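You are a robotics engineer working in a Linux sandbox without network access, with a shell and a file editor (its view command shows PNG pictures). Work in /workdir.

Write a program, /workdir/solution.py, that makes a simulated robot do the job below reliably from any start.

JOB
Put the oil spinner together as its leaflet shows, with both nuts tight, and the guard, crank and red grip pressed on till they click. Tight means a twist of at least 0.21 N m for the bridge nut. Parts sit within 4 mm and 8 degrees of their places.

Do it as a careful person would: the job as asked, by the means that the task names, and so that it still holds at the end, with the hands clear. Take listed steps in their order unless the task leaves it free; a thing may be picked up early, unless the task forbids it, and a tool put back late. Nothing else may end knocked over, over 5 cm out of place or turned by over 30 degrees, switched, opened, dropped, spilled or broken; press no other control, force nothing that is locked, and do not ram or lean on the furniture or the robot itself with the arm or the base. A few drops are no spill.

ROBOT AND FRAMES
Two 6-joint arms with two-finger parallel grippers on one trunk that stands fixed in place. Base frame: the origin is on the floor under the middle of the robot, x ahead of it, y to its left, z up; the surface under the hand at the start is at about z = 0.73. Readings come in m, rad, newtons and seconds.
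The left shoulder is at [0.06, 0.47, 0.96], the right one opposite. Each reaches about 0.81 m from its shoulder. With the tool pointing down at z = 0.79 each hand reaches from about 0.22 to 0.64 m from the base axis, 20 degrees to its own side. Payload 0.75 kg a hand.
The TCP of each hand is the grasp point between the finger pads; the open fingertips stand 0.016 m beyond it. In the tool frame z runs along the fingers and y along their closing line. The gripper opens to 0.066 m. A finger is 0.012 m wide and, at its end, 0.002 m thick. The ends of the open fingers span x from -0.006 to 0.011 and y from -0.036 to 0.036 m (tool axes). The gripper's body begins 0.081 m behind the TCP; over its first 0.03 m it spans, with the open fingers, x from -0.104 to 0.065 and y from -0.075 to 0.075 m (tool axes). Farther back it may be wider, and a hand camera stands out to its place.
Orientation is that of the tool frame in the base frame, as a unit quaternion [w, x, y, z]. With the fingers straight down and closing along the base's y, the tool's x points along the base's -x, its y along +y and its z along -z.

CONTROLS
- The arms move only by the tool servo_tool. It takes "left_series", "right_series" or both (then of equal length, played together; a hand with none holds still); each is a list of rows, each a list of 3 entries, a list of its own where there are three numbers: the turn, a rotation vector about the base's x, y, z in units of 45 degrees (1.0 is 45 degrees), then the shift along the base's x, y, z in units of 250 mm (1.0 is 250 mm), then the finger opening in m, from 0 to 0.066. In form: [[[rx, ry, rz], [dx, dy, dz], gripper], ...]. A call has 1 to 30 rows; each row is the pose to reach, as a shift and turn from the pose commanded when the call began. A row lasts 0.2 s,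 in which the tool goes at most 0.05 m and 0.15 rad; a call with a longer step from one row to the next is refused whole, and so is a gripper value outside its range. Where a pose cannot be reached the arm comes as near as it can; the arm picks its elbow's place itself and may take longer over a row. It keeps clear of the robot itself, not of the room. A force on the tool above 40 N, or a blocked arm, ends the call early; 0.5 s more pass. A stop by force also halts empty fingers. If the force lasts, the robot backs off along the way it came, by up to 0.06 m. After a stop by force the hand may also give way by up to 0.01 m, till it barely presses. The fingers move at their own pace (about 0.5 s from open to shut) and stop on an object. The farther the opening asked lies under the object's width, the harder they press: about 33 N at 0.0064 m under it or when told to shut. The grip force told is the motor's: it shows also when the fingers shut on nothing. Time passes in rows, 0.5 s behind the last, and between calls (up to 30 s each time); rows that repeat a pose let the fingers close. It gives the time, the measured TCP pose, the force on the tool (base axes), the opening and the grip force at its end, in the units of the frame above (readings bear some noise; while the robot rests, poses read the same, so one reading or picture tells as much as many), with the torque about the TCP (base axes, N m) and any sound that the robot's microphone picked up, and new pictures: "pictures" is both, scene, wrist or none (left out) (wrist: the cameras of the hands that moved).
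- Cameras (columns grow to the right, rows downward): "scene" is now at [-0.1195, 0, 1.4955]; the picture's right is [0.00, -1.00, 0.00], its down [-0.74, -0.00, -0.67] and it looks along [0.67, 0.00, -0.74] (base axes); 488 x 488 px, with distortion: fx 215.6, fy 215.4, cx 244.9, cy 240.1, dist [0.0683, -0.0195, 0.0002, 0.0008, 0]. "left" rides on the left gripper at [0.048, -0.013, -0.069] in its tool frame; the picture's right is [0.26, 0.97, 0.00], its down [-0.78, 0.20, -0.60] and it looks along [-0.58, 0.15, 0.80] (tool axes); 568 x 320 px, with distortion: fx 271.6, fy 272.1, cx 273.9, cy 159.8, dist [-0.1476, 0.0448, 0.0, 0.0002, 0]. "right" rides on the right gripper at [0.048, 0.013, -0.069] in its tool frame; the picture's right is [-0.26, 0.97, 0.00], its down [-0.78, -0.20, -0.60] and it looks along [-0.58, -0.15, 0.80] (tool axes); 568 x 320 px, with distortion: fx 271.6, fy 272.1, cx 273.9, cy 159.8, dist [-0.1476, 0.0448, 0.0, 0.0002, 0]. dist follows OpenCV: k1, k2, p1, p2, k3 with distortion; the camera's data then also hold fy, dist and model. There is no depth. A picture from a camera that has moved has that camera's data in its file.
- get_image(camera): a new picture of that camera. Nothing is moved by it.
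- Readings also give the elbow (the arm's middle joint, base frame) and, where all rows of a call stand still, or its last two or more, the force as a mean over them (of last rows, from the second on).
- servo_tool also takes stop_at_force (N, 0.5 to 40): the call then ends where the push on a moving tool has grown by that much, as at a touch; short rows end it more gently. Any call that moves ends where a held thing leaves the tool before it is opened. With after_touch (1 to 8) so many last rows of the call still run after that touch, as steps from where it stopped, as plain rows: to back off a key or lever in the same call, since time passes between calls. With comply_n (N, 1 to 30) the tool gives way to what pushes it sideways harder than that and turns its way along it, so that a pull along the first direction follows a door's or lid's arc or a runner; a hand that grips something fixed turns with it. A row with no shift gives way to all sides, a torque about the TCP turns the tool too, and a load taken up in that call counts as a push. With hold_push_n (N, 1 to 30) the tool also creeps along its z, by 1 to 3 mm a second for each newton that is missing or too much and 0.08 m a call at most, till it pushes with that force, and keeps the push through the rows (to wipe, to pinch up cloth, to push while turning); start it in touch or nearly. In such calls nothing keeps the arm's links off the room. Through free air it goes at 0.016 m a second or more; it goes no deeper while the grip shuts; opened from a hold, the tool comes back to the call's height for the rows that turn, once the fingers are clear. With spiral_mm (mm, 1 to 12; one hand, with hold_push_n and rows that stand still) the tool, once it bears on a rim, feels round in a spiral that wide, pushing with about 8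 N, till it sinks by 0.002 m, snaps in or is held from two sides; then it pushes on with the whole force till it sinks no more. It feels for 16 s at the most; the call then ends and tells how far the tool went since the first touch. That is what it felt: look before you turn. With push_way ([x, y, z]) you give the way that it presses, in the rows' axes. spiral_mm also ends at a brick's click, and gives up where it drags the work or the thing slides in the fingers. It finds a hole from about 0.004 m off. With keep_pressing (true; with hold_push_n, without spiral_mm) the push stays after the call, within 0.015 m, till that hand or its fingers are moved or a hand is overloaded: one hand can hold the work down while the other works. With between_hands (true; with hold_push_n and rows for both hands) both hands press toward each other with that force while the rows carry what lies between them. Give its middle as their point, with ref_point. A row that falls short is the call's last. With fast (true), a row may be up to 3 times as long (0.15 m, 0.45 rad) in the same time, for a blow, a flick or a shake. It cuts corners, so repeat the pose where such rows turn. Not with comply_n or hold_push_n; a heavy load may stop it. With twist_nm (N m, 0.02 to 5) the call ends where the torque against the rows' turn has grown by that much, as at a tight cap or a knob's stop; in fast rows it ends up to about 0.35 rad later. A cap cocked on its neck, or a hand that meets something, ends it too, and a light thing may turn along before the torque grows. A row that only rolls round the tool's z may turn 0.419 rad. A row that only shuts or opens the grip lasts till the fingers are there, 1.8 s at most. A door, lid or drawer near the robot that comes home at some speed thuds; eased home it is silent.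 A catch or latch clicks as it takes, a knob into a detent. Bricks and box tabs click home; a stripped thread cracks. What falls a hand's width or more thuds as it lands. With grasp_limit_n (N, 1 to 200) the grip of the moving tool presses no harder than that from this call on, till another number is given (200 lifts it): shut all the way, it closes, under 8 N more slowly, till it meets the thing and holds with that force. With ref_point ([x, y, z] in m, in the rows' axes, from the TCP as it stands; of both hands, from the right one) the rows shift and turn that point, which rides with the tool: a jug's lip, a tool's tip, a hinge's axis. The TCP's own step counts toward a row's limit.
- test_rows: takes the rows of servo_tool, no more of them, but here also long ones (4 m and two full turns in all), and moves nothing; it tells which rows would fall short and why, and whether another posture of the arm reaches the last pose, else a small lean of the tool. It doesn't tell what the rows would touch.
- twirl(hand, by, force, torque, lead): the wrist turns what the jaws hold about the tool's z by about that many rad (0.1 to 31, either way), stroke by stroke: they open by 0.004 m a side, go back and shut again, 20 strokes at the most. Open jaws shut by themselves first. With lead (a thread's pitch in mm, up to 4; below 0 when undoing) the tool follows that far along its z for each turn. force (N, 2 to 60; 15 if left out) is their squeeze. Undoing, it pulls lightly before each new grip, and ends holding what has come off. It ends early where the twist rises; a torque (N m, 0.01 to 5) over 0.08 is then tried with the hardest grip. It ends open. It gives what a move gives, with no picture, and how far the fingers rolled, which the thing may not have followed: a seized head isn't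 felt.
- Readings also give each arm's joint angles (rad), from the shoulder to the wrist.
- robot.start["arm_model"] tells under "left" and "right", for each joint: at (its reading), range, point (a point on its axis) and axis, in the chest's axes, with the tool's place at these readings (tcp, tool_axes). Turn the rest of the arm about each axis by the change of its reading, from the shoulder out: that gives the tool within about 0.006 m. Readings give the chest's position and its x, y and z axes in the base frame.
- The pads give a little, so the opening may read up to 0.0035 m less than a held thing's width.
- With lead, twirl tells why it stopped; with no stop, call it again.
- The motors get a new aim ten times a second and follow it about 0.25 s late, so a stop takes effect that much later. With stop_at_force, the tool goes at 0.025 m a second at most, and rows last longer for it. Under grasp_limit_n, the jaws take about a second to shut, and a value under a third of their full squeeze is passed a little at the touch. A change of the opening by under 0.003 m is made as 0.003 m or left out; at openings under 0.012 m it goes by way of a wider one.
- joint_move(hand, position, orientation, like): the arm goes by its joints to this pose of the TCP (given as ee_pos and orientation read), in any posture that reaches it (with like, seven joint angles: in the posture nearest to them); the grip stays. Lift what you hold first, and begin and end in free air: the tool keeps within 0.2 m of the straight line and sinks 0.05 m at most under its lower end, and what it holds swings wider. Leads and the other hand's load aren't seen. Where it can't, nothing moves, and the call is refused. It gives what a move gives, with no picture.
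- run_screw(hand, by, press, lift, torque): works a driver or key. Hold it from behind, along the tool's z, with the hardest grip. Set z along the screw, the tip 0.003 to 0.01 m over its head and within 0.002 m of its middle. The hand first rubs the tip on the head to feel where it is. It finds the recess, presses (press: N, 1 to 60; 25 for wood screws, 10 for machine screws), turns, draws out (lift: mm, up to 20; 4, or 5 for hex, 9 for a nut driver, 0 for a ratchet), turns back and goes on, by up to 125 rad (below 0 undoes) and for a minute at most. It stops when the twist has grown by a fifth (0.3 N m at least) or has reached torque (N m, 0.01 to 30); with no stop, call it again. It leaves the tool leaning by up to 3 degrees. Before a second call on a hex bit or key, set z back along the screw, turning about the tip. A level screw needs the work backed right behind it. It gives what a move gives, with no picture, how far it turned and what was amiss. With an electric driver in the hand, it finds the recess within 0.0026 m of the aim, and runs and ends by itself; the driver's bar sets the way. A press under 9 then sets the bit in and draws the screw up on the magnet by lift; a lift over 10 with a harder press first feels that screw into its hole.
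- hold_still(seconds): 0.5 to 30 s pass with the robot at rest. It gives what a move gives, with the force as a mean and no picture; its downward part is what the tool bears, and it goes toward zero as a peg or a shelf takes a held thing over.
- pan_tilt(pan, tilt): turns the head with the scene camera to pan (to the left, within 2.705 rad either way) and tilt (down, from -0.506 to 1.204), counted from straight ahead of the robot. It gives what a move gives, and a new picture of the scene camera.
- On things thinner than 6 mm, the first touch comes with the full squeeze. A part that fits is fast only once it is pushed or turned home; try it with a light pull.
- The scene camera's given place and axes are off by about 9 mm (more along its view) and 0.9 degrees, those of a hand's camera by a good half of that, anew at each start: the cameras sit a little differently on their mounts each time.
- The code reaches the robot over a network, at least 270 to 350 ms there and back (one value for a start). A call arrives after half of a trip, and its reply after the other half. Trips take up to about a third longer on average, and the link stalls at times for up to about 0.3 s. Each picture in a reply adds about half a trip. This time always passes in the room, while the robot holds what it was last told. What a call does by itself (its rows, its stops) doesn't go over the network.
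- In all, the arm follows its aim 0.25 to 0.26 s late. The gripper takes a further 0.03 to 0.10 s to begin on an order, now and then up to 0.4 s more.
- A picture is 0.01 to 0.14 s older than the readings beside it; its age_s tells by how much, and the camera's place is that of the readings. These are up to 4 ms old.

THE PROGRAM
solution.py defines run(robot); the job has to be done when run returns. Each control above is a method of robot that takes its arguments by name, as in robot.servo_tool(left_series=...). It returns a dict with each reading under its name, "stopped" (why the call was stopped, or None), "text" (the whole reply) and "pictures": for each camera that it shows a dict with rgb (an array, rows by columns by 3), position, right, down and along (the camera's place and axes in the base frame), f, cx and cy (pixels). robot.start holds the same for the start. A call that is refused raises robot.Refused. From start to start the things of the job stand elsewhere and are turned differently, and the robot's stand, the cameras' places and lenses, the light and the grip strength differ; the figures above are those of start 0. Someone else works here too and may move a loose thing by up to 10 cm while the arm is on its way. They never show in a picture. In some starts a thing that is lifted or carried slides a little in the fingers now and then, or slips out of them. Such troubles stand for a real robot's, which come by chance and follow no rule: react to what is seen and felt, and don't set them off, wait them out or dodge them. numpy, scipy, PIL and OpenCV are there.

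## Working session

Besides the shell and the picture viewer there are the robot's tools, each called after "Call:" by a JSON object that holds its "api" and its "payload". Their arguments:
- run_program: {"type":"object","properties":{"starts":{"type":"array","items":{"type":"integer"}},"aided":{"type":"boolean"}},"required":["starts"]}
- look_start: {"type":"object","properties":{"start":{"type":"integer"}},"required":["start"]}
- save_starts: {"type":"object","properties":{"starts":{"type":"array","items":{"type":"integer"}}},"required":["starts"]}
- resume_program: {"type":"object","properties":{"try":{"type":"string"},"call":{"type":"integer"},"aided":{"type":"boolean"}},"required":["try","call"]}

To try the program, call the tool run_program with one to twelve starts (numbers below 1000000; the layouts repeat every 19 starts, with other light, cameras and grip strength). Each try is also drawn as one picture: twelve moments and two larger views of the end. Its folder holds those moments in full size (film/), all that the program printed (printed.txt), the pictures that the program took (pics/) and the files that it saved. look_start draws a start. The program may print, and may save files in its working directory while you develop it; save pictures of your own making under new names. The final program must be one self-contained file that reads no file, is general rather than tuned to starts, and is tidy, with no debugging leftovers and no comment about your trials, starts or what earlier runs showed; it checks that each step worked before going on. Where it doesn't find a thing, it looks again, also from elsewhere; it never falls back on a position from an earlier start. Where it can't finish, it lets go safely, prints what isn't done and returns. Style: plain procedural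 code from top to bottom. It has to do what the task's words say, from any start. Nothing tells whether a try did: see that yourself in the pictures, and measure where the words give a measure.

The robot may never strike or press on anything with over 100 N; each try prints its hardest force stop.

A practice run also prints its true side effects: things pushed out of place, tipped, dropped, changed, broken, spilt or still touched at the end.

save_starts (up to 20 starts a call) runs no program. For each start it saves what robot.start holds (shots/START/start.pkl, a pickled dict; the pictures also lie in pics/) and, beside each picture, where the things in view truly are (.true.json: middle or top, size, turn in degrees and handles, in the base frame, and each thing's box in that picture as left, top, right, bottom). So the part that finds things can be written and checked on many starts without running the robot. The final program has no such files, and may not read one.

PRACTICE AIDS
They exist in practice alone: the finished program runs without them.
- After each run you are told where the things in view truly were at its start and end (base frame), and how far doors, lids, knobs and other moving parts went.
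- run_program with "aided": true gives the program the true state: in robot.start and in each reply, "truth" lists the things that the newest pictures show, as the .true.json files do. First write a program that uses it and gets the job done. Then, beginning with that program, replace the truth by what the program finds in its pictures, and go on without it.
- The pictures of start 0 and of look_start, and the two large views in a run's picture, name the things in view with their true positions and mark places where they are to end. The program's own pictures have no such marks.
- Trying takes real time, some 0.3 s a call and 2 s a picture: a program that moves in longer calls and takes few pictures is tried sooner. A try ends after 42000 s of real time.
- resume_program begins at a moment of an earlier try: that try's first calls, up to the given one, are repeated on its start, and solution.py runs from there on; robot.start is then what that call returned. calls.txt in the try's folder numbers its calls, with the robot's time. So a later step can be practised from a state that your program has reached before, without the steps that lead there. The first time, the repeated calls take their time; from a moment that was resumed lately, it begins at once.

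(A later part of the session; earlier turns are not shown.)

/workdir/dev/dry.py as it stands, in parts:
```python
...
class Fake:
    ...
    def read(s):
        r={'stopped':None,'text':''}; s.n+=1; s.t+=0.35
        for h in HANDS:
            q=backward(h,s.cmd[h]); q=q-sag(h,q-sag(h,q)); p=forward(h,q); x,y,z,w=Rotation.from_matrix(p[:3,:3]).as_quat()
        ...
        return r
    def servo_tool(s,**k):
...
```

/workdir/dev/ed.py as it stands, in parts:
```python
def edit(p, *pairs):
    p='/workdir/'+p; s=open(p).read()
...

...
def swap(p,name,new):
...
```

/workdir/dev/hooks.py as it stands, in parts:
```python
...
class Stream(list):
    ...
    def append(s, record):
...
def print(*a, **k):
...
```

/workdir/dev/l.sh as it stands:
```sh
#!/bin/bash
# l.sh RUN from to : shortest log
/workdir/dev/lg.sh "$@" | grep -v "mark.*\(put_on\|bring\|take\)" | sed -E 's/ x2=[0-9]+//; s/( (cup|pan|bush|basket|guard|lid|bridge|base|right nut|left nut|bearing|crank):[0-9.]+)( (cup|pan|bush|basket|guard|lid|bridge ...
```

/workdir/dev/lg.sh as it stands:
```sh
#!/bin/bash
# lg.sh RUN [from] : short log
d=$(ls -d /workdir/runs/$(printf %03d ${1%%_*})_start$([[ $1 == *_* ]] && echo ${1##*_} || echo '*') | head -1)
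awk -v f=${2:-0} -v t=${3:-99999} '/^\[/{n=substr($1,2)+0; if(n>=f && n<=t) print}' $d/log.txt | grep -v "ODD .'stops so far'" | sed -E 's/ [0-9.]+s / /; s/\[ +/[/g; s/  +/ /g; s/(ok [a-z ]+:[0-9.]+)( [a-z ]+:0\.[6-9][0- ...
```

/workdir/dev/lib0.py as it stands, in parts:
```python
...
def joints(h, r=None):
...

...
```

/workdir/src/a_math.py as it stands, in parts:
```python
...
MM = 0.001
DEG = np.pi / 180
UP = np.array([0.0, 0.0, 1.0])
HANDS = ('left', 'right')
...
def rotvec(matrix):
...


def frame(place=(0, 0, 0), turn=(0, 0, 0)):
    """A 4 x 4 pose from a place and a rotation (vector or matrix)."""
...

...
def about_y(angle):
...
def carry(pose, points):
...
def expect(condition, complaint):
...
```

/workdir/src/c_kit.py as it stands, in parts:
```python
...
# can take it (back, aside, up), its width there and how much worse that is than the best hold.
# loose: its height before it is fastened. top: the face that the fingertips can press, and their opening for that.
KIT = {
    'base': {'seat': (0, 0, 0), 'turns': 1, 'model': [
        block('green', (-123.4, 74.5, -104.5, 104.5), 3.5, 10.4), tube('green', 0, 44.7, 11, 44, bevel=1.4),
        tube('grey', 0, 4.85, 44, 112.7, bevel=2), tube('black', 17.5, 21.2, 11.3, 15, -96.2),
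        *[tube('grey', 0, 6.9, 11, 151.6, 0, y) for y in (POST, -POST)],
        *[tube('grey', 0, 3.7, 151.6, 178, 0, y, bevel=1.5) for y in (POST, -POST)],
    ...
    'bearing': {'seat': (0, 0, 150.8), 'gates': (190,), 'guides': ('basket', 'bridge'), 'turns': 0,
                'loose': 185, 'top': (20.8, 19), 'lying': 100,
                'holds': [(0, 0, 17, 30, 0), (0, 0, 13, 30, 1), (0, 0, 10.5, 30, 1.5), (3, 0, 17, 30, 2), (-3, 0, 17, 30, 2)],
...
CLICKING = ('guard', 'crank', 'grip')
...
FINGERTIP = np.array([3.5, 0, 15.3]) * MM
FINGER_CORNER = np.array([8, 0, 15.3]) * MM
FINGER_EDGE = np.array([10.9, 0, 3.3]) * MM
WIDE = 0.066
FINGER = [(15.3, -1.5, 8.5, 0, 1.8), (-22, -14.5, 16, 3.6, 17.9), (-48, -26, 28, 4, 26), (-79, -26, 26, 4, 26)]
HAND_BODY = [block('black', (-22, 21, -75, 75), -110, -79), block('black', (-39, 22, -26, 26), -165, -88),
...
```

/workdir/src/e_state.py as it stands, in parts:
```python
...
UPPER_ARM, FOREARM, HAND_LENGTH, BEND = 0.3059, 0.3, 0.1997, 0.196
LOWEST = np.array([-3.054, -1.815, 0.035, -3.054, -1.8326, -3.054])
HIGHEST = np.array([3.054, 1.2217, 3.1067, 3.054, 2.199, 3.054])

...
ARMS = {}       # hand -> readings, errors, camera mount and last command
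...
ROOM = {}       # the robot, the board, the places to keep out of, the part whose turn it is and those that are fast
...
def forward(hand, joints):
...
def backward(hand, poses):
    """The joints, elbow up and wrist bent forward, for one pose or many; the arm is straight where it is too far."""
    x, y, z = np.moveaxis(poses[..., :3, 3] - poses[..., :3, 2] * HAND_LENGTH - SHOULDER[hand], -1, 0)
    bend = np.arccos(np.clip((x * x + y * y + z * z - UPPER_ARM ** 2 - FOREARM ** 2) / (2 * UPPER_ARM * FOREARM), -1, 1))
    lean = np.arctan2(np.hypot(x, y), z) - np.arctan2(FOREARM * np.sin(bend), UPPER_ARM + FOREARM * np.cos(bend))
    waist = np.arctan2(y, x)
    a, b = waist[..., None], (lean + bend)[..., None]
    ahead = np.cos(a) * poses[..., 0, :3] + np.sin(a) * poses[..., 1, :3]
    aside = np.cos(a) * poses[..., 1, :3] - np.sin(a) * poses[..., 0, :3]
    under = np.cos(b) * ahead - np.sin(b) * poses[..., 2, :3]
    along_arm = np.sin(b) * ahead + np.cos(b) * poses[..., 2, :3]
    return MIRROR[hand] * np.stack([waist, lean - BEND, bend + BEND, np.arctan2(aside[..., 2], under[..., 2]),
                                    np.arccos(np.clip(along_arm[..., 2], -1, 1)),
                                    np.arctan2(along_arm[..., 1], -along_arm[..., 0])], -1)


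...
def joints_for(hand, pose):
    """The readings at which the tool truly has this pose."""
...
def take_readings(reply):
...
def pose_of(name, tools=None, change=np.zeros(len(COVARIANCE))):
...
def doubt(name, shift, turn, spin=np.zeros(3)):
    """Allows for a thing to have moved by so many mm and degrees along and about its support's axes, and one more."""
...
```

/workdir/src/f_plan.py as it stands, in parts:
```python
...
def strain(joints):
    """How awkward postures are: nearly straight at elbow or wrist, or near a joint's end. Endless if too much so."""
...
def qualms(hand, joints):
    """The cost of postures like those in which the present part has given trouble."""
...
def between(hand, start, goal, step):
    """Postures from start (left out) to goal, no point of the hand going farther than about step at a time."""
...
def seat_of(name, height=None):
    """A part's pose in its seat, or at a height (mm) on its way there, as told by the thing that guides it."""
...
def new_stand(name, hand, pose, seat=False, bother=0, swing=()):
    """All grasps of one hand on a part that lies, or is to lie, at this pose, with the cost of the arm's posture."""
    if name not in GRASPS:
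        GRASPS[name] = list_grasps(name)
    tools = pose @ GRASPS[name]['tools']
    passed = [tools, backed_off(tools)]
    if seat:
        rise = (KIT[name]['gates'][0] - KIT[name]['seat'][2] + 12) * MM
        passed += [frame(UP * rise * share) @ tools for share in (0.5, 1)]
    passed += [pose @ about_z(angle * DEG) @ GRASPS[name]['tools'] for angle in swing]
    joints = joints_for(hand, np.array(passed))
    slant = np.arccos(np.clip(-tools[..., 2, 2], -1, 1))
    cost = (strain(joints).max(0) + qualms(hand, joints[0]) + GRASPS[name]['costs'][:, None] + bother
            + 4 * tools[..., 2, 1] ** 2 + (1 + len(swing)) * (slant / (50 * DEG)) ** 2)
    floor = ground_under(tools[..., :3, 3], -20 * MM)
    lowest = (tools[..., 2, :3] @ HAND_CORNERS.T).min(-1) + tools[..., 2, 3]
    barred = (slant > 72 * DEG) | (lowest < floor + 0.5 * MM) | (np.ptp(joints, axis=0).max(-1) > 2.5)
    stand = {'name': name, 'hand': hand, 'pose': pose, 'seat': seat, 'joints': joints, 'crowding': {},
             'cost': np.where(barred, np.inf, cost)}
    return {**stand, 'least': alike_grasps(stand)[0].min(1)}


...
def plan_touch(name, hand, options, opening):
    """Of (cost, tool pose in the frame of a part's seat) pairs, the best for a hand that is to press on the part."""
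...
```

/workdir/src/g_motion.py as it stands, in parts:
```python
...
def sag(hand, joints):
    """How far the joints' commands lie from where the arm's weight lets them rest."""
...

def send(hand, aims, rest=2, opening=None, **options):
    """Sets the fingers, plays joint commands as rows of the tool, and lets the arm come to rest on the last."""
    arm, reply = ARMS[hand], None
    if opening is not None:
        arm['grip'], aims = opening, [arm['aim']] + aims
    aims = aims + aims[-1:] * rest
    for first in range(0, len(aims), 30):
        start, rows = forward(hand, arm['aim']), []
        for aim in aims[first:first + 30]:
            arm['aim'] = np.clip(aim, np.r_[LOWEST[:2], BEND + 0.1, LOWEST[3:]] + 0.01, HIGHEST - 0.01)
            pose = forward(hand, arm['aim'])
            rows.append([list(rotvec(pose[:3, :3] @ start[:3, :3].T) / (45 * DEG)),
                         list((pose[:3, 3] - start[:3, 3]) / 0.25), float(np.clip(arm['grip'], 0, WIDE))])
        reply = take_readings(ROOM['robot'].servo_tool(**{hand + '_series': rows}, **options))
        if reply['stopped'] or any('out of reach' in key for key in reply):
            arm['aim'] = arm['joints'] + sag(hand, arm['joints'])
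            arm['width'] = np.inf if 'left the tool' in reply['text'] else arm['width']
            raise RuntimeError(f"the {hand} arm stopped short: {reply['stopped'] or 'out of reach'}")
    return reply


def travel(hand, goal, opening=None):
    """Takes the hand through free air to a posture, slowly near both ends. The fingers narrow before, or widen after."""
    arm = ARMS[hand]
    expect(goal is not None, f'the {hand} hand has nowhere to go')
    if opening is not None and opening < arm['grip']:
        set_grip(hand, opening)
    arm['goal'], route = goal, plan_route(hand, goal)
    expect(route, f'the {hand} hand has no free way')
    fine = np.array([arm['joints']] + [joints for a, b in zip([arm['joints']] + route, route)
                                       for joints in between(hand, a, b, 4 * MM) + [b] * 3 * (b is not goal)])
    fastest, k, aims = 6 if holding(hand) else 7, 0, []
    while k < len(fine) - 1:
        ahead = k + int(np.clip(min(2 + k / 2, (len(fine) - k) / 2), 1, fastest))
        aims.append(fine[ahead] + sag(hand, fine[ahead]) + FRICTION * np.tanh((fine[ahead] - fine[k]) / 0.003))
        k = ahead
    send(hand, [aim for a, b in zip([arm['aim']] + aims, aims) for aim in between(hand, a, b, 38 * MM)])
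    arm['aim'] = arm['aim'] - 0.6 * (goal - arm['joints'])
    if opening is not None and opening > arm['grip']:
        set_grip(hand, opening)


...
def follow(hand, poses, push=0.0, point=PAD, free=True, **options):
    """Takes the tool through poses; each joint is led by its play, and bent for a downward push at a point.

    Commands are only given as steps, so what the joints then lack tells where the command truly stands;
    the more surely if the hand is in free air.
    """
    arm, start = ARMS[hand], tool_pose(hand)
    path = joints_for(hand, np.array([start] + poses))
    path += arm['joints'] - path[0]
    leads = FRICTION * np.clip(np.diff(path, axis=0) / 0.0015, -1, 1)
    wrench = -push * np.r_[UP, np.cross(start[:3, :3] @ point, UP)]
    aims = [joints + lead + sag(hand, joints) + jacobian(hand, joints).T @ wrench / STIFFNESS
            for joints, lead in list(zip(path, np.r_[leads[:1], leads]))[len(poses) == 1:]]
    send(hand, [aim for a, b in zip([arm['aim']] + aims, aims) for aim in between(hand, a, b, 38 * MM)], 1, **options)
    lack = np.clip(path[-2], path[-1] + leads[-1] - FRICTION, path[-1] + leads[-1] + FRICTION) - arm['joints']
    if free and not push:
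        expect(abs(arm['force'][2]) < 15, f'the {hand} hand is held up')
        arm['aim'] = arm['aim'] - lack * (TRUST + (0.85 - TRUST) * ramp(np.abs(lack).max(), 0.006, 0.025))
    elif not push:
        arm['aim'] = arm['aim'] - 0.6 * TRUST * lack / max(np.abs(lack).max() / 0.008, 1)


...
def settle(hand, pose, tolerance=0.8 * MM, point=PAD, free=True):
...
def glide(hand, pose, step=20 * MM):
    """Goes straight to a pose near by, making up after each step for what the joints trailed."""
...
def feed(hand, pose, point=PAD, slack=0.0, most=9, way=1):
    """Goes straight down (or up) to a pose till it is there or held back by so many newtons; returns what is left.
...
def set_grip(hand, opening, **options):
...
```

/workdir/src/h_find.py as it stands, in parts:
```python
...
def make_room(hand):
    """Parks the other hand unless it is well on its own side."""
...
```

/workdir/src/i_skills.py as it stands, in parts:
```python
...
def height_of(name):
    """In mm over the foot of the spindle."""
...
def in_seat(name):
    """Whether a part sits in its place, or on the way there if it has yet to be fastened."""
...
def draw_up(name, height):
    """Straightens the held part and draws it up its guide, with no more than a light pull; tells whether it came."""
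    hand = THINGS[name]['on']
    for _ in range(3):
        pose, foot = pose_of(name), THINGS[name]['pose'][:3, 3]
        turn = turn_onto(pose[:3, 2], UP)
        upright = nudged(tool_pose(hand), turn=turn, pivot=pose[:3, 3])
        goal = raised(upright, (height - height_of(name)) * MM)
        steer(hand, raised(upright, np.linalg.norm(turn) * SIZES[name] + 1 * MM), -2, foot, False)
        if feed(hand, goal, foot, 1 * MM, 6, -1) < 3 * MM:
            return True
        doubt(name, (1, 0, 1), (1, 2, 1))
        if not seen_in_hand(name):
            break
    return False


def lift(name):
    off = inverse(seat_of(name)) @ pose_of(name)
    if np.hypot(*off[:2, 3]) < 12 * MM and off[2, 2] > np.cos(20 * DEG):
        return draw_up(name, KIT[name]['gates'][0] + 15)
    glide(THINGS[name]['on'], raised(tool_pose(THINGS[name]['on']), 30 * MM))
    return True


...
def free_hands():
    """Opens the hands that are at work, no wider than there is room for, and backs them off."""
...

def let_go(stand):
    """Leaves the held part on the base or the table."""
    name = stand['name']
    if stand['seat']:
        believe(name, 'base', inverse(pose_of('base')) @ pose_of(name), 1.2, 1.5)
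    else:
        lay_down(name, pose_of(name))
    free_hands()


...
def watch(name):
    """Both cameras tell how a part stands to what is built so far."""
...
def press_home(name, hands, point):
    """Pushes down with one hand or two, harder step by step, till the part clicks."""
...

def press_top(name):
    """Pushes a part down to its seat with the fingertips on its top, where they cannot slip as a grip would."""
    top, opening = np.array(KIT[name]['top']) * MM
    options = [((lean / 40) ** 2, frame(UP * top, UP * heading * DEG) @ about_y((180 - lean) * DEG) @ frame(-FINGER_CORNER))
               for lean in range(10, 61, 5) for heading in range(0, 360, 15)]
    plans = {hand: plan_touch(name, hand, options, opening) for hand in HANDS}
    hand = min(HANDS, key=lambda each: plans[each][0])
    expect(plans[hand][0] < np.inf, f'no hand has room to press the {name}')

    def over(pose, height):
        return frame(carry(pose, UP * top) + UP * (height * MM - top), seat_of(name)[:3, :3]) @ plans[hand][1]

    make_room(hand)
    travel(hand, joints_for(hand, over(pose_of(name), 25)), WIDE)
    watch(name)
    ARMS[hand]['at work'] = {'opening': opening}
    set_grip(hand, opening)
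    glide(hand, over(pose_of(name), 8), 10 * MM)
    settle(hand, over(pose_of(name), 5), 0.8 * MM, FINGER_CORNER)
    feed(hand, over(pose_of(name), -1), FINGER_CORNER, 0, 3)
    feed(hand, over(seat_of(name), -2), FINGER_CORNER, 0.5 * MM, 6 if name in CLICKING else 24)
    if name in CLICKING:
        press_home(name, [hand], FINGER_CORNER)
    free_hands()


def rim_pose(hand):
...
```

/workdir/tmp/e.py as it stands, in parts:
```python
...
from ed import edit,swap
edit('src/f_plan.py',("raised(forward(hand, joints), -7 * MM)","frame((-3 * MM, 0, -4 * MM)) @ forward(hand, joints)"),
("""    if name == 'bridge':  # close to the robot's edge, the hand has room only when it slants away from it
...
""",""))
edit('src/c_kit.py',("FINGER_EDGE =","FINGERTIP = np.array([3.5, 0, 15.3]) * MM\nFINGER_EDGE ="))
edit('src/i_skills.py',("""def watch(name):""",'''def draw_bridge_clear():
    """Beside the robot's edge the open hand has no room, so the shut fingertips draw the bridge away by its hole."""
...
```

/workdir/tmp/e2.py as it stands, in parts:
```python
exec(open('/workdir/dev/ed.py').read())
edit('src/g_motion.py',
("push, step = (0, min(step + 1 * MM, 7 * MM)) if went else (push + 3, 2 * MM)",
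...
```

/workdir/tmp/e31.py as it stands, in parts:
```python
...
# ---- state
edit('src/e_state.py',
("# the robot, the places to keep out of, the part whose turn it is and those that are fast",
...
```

```bash
cd /workdir && cat > tmp/e1.py <<'EOF'
exec(open('/workdir/dev/ed.py').read())
edit('src/c_kit.py',
 ("FINGER_CORNER = np.array([8, 0, 15.3]) * MM\nFINGER_EDGE = np.array([10.9, 0, 3.3]) * MM\n",
  "FINGER_EDGE = np.array([10.9, 0, 3.3]) * MM\nFINGER_BACK = np.array([-5.7, 0, 3.3]) * MM\n"),
 ("'top': (20.8, 19)", "'top': (20.8, 18)"),
 ("top: the face that the fingertips can press", "top: the face that the fingers can press"))
edit('src/e_state.py',
 ("HIGHEST = np.array([3.054, 1.2217,", "HIGHEST = np.array([3.054, 1.19,"),
 ("the arm is straight where it is too far.", "nearly straight where it is too far."),
 ("(2 * UPPER_ARM * FOREARM), -1, 1))", "(2 * UPPER_ARM * FOREARM), -1, 0.99))"))
edit('src/f_plan.py',
 ("cost = (strain(joints).max(0) + qualms(hand, joints[0])", "cost = ((1 + seat) * strain(joints).max(0) + qualms(hand, joints[0])"))
swap('src/g_motion.py', 'send', '''
def send(hand, aims, rest=2, opening=None, **options):
    """Sets the fingers, plays joint commands as rows of the tool, and lets the arm come to rest on the last."""
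    arm, reply = ARMS[hand], None
    aims = [np.clip(aim, np.r_[LOWEST[:2], BEND + 0.1, LOWEST[3:]] + 0.01, HIGHEST - 0.01) for aim in aims]
    aims = [aim for a, b in zip([arm['aim']] + aims, aims) for aim in between(hand, a, b, 38 * MM)]
    if opening is not None:
        arm['grip'], aims = opening, [arm['aim']] + aims
    aims = aims + aims[-1:] * rest
    for first in range(0, len(aims), 30):
        start, rows = forward(hand, arm['aim']), []
        for aim in aims[first:first + 30]:
            pose = forward(hand, aim)
            rows.append([list(rotvec(pose[:3, :3] @ start[:3, :3].T) / (45 * DEG)),
                         list((pose[:3, 3] - start[:3, 3]) / 0.25), float(np.clip(arm['grip'], 0, WIDE))])
        reply = take_readings(ROOM['robot'].servo_tool(**{hand + '_series': rows}, **options))
        short = reply['stopped'] or any('out of reach' in key for key in reply) and 'out of reach'
        arm['aim'] = arm['joints'] + sag(hand, arm['joints']) if short else aim
        if 'left the tool' in reply['text']:
            arm['width'] = np.inf
        harmless = not reply['stopped'] and not arm['at work'] and np.abs(aim - arm['aim']).max() < 0.06
        expect(not short or harmless, f'the {hand} arm stopped short: {short}')
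''')
edit('src/g_motion.py',
 ("    send(hand, [aim for a, b in zip([arm['aim']] + aims, aims) for aim in between(hand, a, b, 38 * MM)])\n", "    send(hand, aims)\n"),
 ("    send(hand, [aim for a, b in zip([arm['aim']] + aims, aims) for aim in between(hand, a, b, 38 * MM)], 1, **options)\n", "    send(hand, aims, 1, **options)\n"),
 ("    arm, reply = ARMS[hand], None\n", "    arm = ARMS[hand]\n"))
swap('src/i_skills.py', 'press_top', '''
def press_top(name):
    """Pushes a part down to its seat with the fingers laid flat on its top, so that it can neither slip nor tip."""
    top, opening = np.array(KIT[name]['top']) * MM
    options = [(0, frame(UP * top, UP * heading * DEG) @ about_y(250 * DEG) @ frame(-FINGER_BACK))
               for heading in range(0, 360, 5)]
    plans = {hand: plan_touch(name, hand, options, opening) for hand in HANDS}
    hand = min(HANDS, key=lambda each: plans[each][0])
    expect(plans[hand][0] < np.inf, f'no hand has room to press the {name}')

    def over(pose, height):
        return frame(carry(pose, UP * top) + UP * (height * MM - top), seat_of(name)[:3, :3]) @ plans[hand][1]

    make_room(hand)
    travel(hand, joints_for(hand, over(pose_of(name), 25)), WIDE)
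    watch(name)
    ARMS[hand]['at work'] = {'opening': opening}
    set_grip(hand, opening)
    glide(hand, over(pose_of(name), 8), 10 * MM)
    settle(hand, over(pose_of(name), 5), 0.8 * MM, FINGER_BACK)
    feed(hand, over(pose_of(name), -1), FINGER_BACK, 0, 3)
    feed(hand, over(seat_of(name), -2), FINGER_BACK, 0.5 * MM, 6 if name in CLICKING else 24)
    if name in CLICKING:
        press_home(name, [hand], FINGER_BACK)
    free_hands()
''')
edit('src/i_skills.py',
 ("        if feed(hand, goal, foot, 1 * MM, 6, -1) < 3 * MM:", "        if feed(hand, goal, foot, 1 * MM, 9, -1) < 3 * MM:"),
 ("        return draw_up(name, KIT[name]['gates'][0] + 15)\n", "        return draw_up(name, KIT[name]['gates'][0] + 15) or height_of(name) > KIT[name]['gates'][0] + 2\n"),
 ("    let_go(stand)\n    watch(stand['name'])\n", "    let_go(stand)\n    doubt('base', (2, 2, 0), (0, 0, 1))\n    watch(stand['name'])\n    expect(in_seat(stand['name']), f\"the {stand['name']} is not in its place\")\n"))
EOF
python tmp/e1.py; grep -n "send(" src/*.py; grep -n "reply = \|= send" src/*.py; sed -n 1,40p dev/truth.py; python - <<'EOF'
import json
for s in (4,0,1,6,8,15):
    T=json.load(open(f'/workdir/shots/{s}/pics/000_scene.true.json'))['things']
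    b=[t for t in T if t['name']=='spinner base' or 'base' in t['name']][0]
    print(s,b['name'],b['centre'])
    for t in T:
        if t['centre'][1]<b['centre'][1]-.38: print('   ',t['name'],[round((a-c)*1000) for a,c in zip(t['centre'],(b['centre'][0]+.0245,b['centre'][1],.738))],t.get('size'),t.get('yaw'),t.get('tilt'))
EOF
```

```text
src/g_motion.py:25:def send(hand, aims, rest=2, opening=None, **options):
src/g_motion.py:63:    send(hand, aims)
src/g_motion.py:105:    send(hand, aims, 1, **options)
src/g_motion.py:156:    send(hand, [], 2, opening, **options)
src/g_motion.py:162:    send(hand, between(hand, arm['aim'], arm['joints'] + sag(hand, arm['joints']), 8 * MM), 1)
src/g_motion.py:39:        reply = take_readings(ROOM['robot'].servo_tool(**{hand + '_series': rows}, **options))

TRUE_NAMES={'drip cup':'cup','oil pan':'pan','thrust bush':'bush','spin basket':'basket','spinner lid':'lid','bridge bar':'bridge','top bearing':'bearing','splash guard':'guard','bridge nut':'nut','crank':'crank','crank grip':'grip','spinner base':'base'}
def true_things(things):
    out={}; nuts=sorted([t for t in things if t['name']=='bridge nut'],key=lambda t:t['centre'][1])
    for t in things:
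        n=TRUE_NAMES.get(t['name'])
        if n is None: continue
        if n=='nut': n=NUTS[nuts.index(t)]
        out[n]=t
    return out
def true_pose(n,t):
    yaw=(t['yaw']+90)*DEG
    R=about_z(yaw)
    if t['tilt']>50: R=about_z(yaw+180*DEG)@about_y(t['tilt']*DEG)
    return frame(np.array(t['centre'])-carry(R,MIDDLES[n]))@R
def layout_truth(s):
    import json
    return true_things(json.load(open(f'/workdir/shots/{s%19}/pics/000_scene.true.json'))['things'])
4 spinner base [0.458, -0.03, 0.827]
    bridge nut [-198, -437, 4] [0.03, 0.029, 0.015] 42.0 38
    crank grip [45, -490, 3] [0.024, 0.024, 0.033] 57.0 85
0 spinner base [0.409, 0.02, 0.827]
    bridge nut [-134, -437, 4] [0.03, 0.029, 0.015] -20.0 40
1 spinner base [0.459, 0.07, 0.827]
    bridge nut [-214, -407, 7] [0.03, 0.029, 0.015] -70.0 0
    crank [-45, -387, 14] [0.028, 0.074, 0.028] -89.0 0
    crank grip [-67, -473, 3] [0.024, 0.024, 0.033] -169.0 85
6 spinner base [0.509, 0.07, 0.827]
    bridge nut [-142, -405, 7] [0.03, 0.029, 0.015] 83.0 0
    crank [-82, -387, 14] [0.028, 0.074, 0.028] -177.0 0
8 spinner base [0.559, 0.02, 0.827]
    bridge nut [-10, -403, 7] [0.03, 0.029, 0.015] -129.0 0
    crank grip [167, -412, 3] [0.024, 0.024, 0.033] -10.0 85
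15 spinner base [0.509, -0.03, 0.827]
    bridge nut [-142, -414, 7] [0.03, 0.029, 0.015] 36.0 0
    crank grip [-48, -524, 3] [0.024, 0.024, 0.033] -89.0 85
```

```bash
cd /workdir && ls shots/4/pics/ shots | head -40; python - <<'EOF'
import cv2,numpy as np
ims=[]
for s in (4,15,1,8):
    im=cv2.imread(f'/workdir/shots/{s}/pics/000_scene.png')
    if im is None:
        import pickle
        im=pickle.load(open(f'/workdir/shots/{s}/start.pkl','rb'))['pictures']['scene']['rgb'][...,::-1]
    ims.append(cv2.resize(im[170:330,300:488],None,fx=3,fy=3,interpolation=cv2.INTER_CUBIC))
cv2.imwrite('/workdir/tmp/v.png',np.vstack([np.hstack(ims[:2]),np.hstack(ims[2:])]))
EOF
dev/l.sh 31_80 60 215 | cut -c1-150
```

```text
shots:
0
1
10
11
12
13
14
15
16
17
18
2
3
4
5
6
7
8
9

shots/4/pics/:
000_left.json
000_left.png
000_left.true.json
000_right.json
000_right.png
000_right.true.json
000_scene.json
000_scene.png
000_scene.true.json
[61] obs26 recognise 0.72 guard@table [489.9 196.3 771. ] tilt 0.0 | err [-3.1 1.3 0. ] T0 Y0
[61] obs27 l ok guard:0.74 guard@table [490.2 196.6 771. ] tilt 0.2 | err [-2.8 1.6 -0. ] T0 Y0
[61] obs28 l ok guard:0.71 guard@table [489.9 196.5 770.9] tilt 0.3 | err [-3.1 1.5 -0.1] T0 Y0
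[61] obs29 spot pan 0.61[308. 186.] 0.45[652. -578.] 0.43[628. -538.] 0.42[284. 314.]
[65] obs30 recognise 0.75 pan@table [320.8 199.3 752. ] tilt 0.0 yaw -90.2 | err [-2.2 1.3 0. ] T0 Y-90
[65] obs31 l ok pan:0.74 pan@table [320.5 199.5 752. ] tilt 0.0 yaw -90.2 | err [-2.5 1.5 0. ] T0 Y-90
[65] obs32 l ok pan:0.74 pan@table [320.4 199.5 752. ] tilt 0.0 yaw -90.1 | err [-2.6 1.5 0. ] T0 Y-90
[65] obs33 spot cup 0.90[564. 306.] 0.48[380. 322.] 0.43[320. -330.] 0.32[584. 326.]
[69] obs34 recognise 0.86 cup@table [563.4 305.1 751.5] tilt 0.0 | err [-2.6 1.1 0.5] T0 Y151
[69] obs35 l ok cup:0.84 cup@table [563.6 305. 751.3] tilt 0.1 | err [-2.4 1. 0.3] T0 Y151
[69] obs36 l ok cup:0.84 cup@table [563.5 305.1 751.3] tilt 0.1 | err [-2.5 1.1 0.3] T0 Y151
[69] obs37 spot bearing 0.91[384. 318.] 0.51[312. -326.] 0.49[584. 322.] 0.28[536. 302.]
[73] obs38 recognise 0.82 bearing@table [381.9 317.1 748.4] tilt 0.0 | err [-3.1 1.1 0.4] T0 Y153
[73] obs39 l ok bearing:0.79 bearing@table [381.8 317.5 748.4] tilt 0.0 | err [-3.2 1.5 0.4] T0 Y153
[73] obs40 l ok bearing:0.78 bearing@table [381.7 317.3 748.3] tilt 0.1 | err [-3.3 1.3 0.3] T0 Y153
[73] obs41 spot bush 0.75[284. 362.] 0.67[292. 394.] 0.59[312. -322.] 0.56[676. 246.]
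[77] obs42 recognise 0.78 bush@table [282.7 363.3 745.1] tilt 0.0 | err [-3.3 1.3 0.1] T0 Y174
[77] obs43 l ok bush:0.79 bush@table [282.7 363.4 745.1] tilt 0.0 | err [-3.3 1.4 0.1] T0 Y174
[77] obs44 l ok bush:0.70 bush@table [282.5 363.4 745.1] tilt 0.0 | err [-3.5 1.4 0.1] T0 Y174
[77] obs45 spot crank 0.84[412. -406.] 0.58[620. -94.] 0.52[628. -118.] 0.52[640. -74.]
[81] obs46 recognise 0.77 crank@table [408.7 -404.1 752. ] tilt 0.0 yaw 116.6 | err [-2.3 -0.1 0. ] T0 Y116
[81] obs47 r ok crank:0.75 crank@table [408.3 -404. 752.1] tilt 0.0 yaw 116.4 | err [-2.7 -0. 0.1] T0 Y116
[81] obs48 r ok crank:0.76 crank@table [408.5 -404.1 752.1] tilt 0.1 yaw 116.5 | err [-2.5 -0.1 0.1] T0 Y116
[81] obs49 spot grip 0.78[520. -510.] 0.43[512. -486.] 0.37[540. -526.] 0.35[692. -78.]
[85] obs50 recognise 0.81 grip@table [525.8 -519.8 740.7] tilt 82.3 | err [-2.2 0.2 -0.3] T85 Y147
[85] obs51 r ok grip:0.79 grip@table [525.8 -519.8 741.2] tilt 81.4 | err [-2.2 0.2 0.2] T85 Y147
[85] obs52 r ok grip:0.75 grip@table [526. -520.1 740.7] tilt 82.7 | err [-2. -0.1 -0.3] T85 Y147
[85] obs53 spot right nut 0.76[312. -326.] 0.61[288. -466.] 0.47[556. -562.] 0.43[380. -226.]
[89] obs54 recognise 0.83 right nut@table [312. -325.7 745.5] tilt 0.0 | err [-2. 0.3 0.5] T0 Y129
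[89] obs55 r ok right nut:0.78 right nut@table [311.8 -325.7 745.5] tilt 0.0 | err [-2.2 0.3 0.5] T0 Y129
[89] obs56 r ok right nut:0.83 right nut@table [311.9 -325.8 745.4] tilt 0.1 | err [-2.1 0.2 0.4] T0 Y129
[89] obs57 spot left nut 0.60[288. -466.] 0.46[556. -562.] 0.43[380. -226.] 0.42[352. -182.]
[93] obs58 recognise 0.80 left nut@table [283.3 -466.9 742.3] tilt 37.6 | err [-1.7 0.1 0.3] T38 Y132
[93] obs59 r ok left nut:0.79 left nut@table [283. -467.2 741.8] tilt 38.1 | err [-2. -0.2 -0.2] T38 Y132
[93] obs60 r ok left nut:0.78 left nut@table [283.2 -467. 742. ] tilt 37.9 | err [-1.8 -0. 0. ] T38 Y132
[93] mark0 >> install grip
[93] PRINT grip: no hand has room to take the grip; looking again
[93] mark1 >> recover grip
[97] obs61 lr ok base:0.81 base@table [455.8 -28.9 828.8] tilt 0.0 yaw 0.0 | err [-3.2 1.1 1.8] T0 Y0
[103] obs62 spot grip 0.65[524. -518.] 0.17[544. -534.]
[107] obs63 recognise 0.82 grip@table [526.3 -519.3 740.8] tilt 81.6 | err [-1.7 0.7 -0.2] T85 Y147
[107] obs64 r ok grip:0.80 grip@table [526.1 -519.2 741. ] tilt 80.4 | err [-1.9 0.8 -0. ] T85 Y147
[107] obs65 r ok grip:0.78 grip@table [526.1 -519.3 740.8] tilt 81.9 | err [-1.9 0.7 -0.2] T85 Y147
[107] PRINT grip: no hand has room to take the grip; looking again
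[107] mark2 >> recover grip
[111] obs66 lr ok base:0.80 base@table [455.4 -29.1 828.8] tilt 0.0 yaw -0.0 | err [-3.6 0.9 1.8] T0 Y0
[117] obs67 spot grip 0.64[524. -518.] 0.15[544. -534.]
[121] obs68 recognise 0.81 grip@table [526.1 -519.5 741.7] tilt 83.7 | err [-1.9 0.5 0.7] T85 Y147
[121] obs69 r ok grip:0.77 grip@table [526. -519.2 741.8] tilt 83.0 | err [-2. 0.8 0.8] T85 Y147
[121] obs70 r ok grip:0.76 grip@table [526.2 -519.5 741.2] tilt 84.3 | err [-1.8 0.5 0.2] T85 Y147
[121] PLAN grip right spot | s 1.6 az 126 slant 31 at [513.2 -509.4 739.6] | s 0.1 az 90 slant 30 at [515.6 -382.5 748.0] 7.1s
[123] obs71 r FAIL grip:0.48 grip@table [526.2 -519.5 741.2] tilt 84.3 | err [-1.8 0.5 0.2] T85 Y147
[123] PRINT grip: the grip is not where it was; looking again
[123] mark4 >> recover grip
[127] obs72 lr ok base:0.80 base@table [455.7 -28.9 828.8] tilt 0.0 yaw 0.0 | err [-3.3 1.1 1.8] T0 Y0
[133] obs73 spot grip 0.65[520. -514.] 0.18[544. -522.]
[137] obs74 recognise 0.81 grip@table [526. -519.4 741. ] tilt 83.2 | err [-2. 0.6 0. ] T85 Y147
[137] obs75 r ok grip:0.78 grip@table [525.9 -519.3 741.3] tilt 82.1 | err [-2.1 0.7 0.3] T85 Y147
[137] obs76 r ok grip:0.75 grip@table [526.1 -519.5 741. ] tilt 83.4 | err [-1.9 0.5 0. ] T85 Y147
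[137] PRINT grip: no hand has room to take the grip; looking again
[137] mark5 >> recover grip
[141] obs77 lr ok base:0.81 base@table [455.6 -29.1 828.8] tilt 0.0 yaw -0.0 | err [-3.4 0.9 1.8] T0 Y0
[147] obs78 spot grip 0.66[520. -514.] 0.18[540. -530.]
[151] obs79 recognise 0.81 grip@table [525.7 -519. 741.4] tilt 82.6 | err [-2.3 1. 0.4] T85 Y147
[151] obs80 r ok grip:0.76 grip@table [525.5 -519. 741.5] tilt 82.0 | err [-2.5 1. 0.5] T85 Y147
[151] obs81 r ok grip:0.79 grip@table [525.8 -519.2 741.3] tilt 82.7 | err [-2.2 0.8 0.3] T85 Y147
[151] PLAN grip right spot | s 0.6 az 160 slant 33 at [512.9 -509.2 739.2] | s 0.2 az 60 slant 30 at [523.8 -384.7 748.0] 9.6s
[153] obs82 r FAIL grip:0.48 grip@table [525.8 -519.2 741.3] tilt 82.7 | err [-2.2 0.8 0.3] T85 Y147
[153] PRINT grip: the grip is not where it was; looking again
[153] mark7 >> recover grip
[157] obs83 lr ok base:0.81 base@table [455.6 -28.9 828.8] tilt 0.0 yaw 0.0 | err [-3.4 1.1 1.8] T0 Y0
[163] obs84 spot grip 0.66[520. -518.] 0.17[540. -534.]
[167] obs85 recognise 0.81 grip@table [526. -519.5 741. ] tilt 81.5 | err [-2. 0.5 0. ] T85 Y147
[167] obs86 r ok grip:0.77 grip@table [526. -519.2 741.4] tilt 81.4 | err [-2. 0.8 0.4] T85 Y147
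[167] obs87 r ok grip:0.78 grip@table [526.1 -519.5 740.9] tilt 82.5 | err [-1.9 0.5 -0.1] T85 Y147
[167] PLAN grip right spot | s 0.8 az 148 slant 33 at [513.3 -509.4 738.7] | s 0.2 az 60 slant 30 at [523.8 -384.7 748.0] 12.1s
[169] obs88 r ok grip:0.64 grip@table [526.7 -519.2 740.8] tilt 82.3 | err [-1.3 0.8 -0.2] T85 Y147
[172] obs89 r ok grip:0.79 grip@table [526.4 -519.2 740.7] tilt 82.8 | err [-1.6 0.8 -0.3] T85 Y147
[177] obs90 r ok grip:0.65 grip@table [526.5 -519.2 740.7] tilt 82.7 | err [-1.5 0.8 -0.3] T85 Y147
[183] obs91 r ok grip:0.65 grip@right [526.7 -519. 769.9] tilt 83.4 | err [-1.3 1. -1.1] T85 Y146
[183] mark9 >> put_down grip
[186] obs92 r ok grip:0.83 JUMP grip@right [513.9 -399. 770.2] tilt 88.0 | err [-2.1 1. -1.8] T90 Y59
[191] mark10 >> let_go grip
[197] obs93 r ok grip:0.86 grip@table [516.3 -397.7 747.4] tilt 85.4 | err [-1.7 0.3 -1.6] T85 Y64
[197] PLAN grip right spot | s 0.2 az 36 slant 45 at [524.7 -383.5 746.1] | s 0.4 az -70 slant 40 at [515.6 -398.9 738.0] 6.1s
[200] obs94 r ok grip:0.84 grip@table [516.3 -397.3 747.9] tilt 85.9 | err [-1.7 0.7 -1.1] T85 Y64
[204] obs95 r ok grip:0.84 grip@table [516.3 -397.9 748.3] tilt 85.8 | err [-1.7 0.1 -0.7] T85 Y64
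[208] obs96 r ok grip:0.85 grip@table [516.3 -398.1 748.7] tilt 86.0 | err [-1.7 -0.1 -0.3] T85 Y64
[214] obs97 r ok grip:0.85 grip@right [516.1 -397.5 778.1] tilt 86.4 | err [-1.9 0.5 0.1] T85 Y64
[214] mark12 >> put_down grip
```

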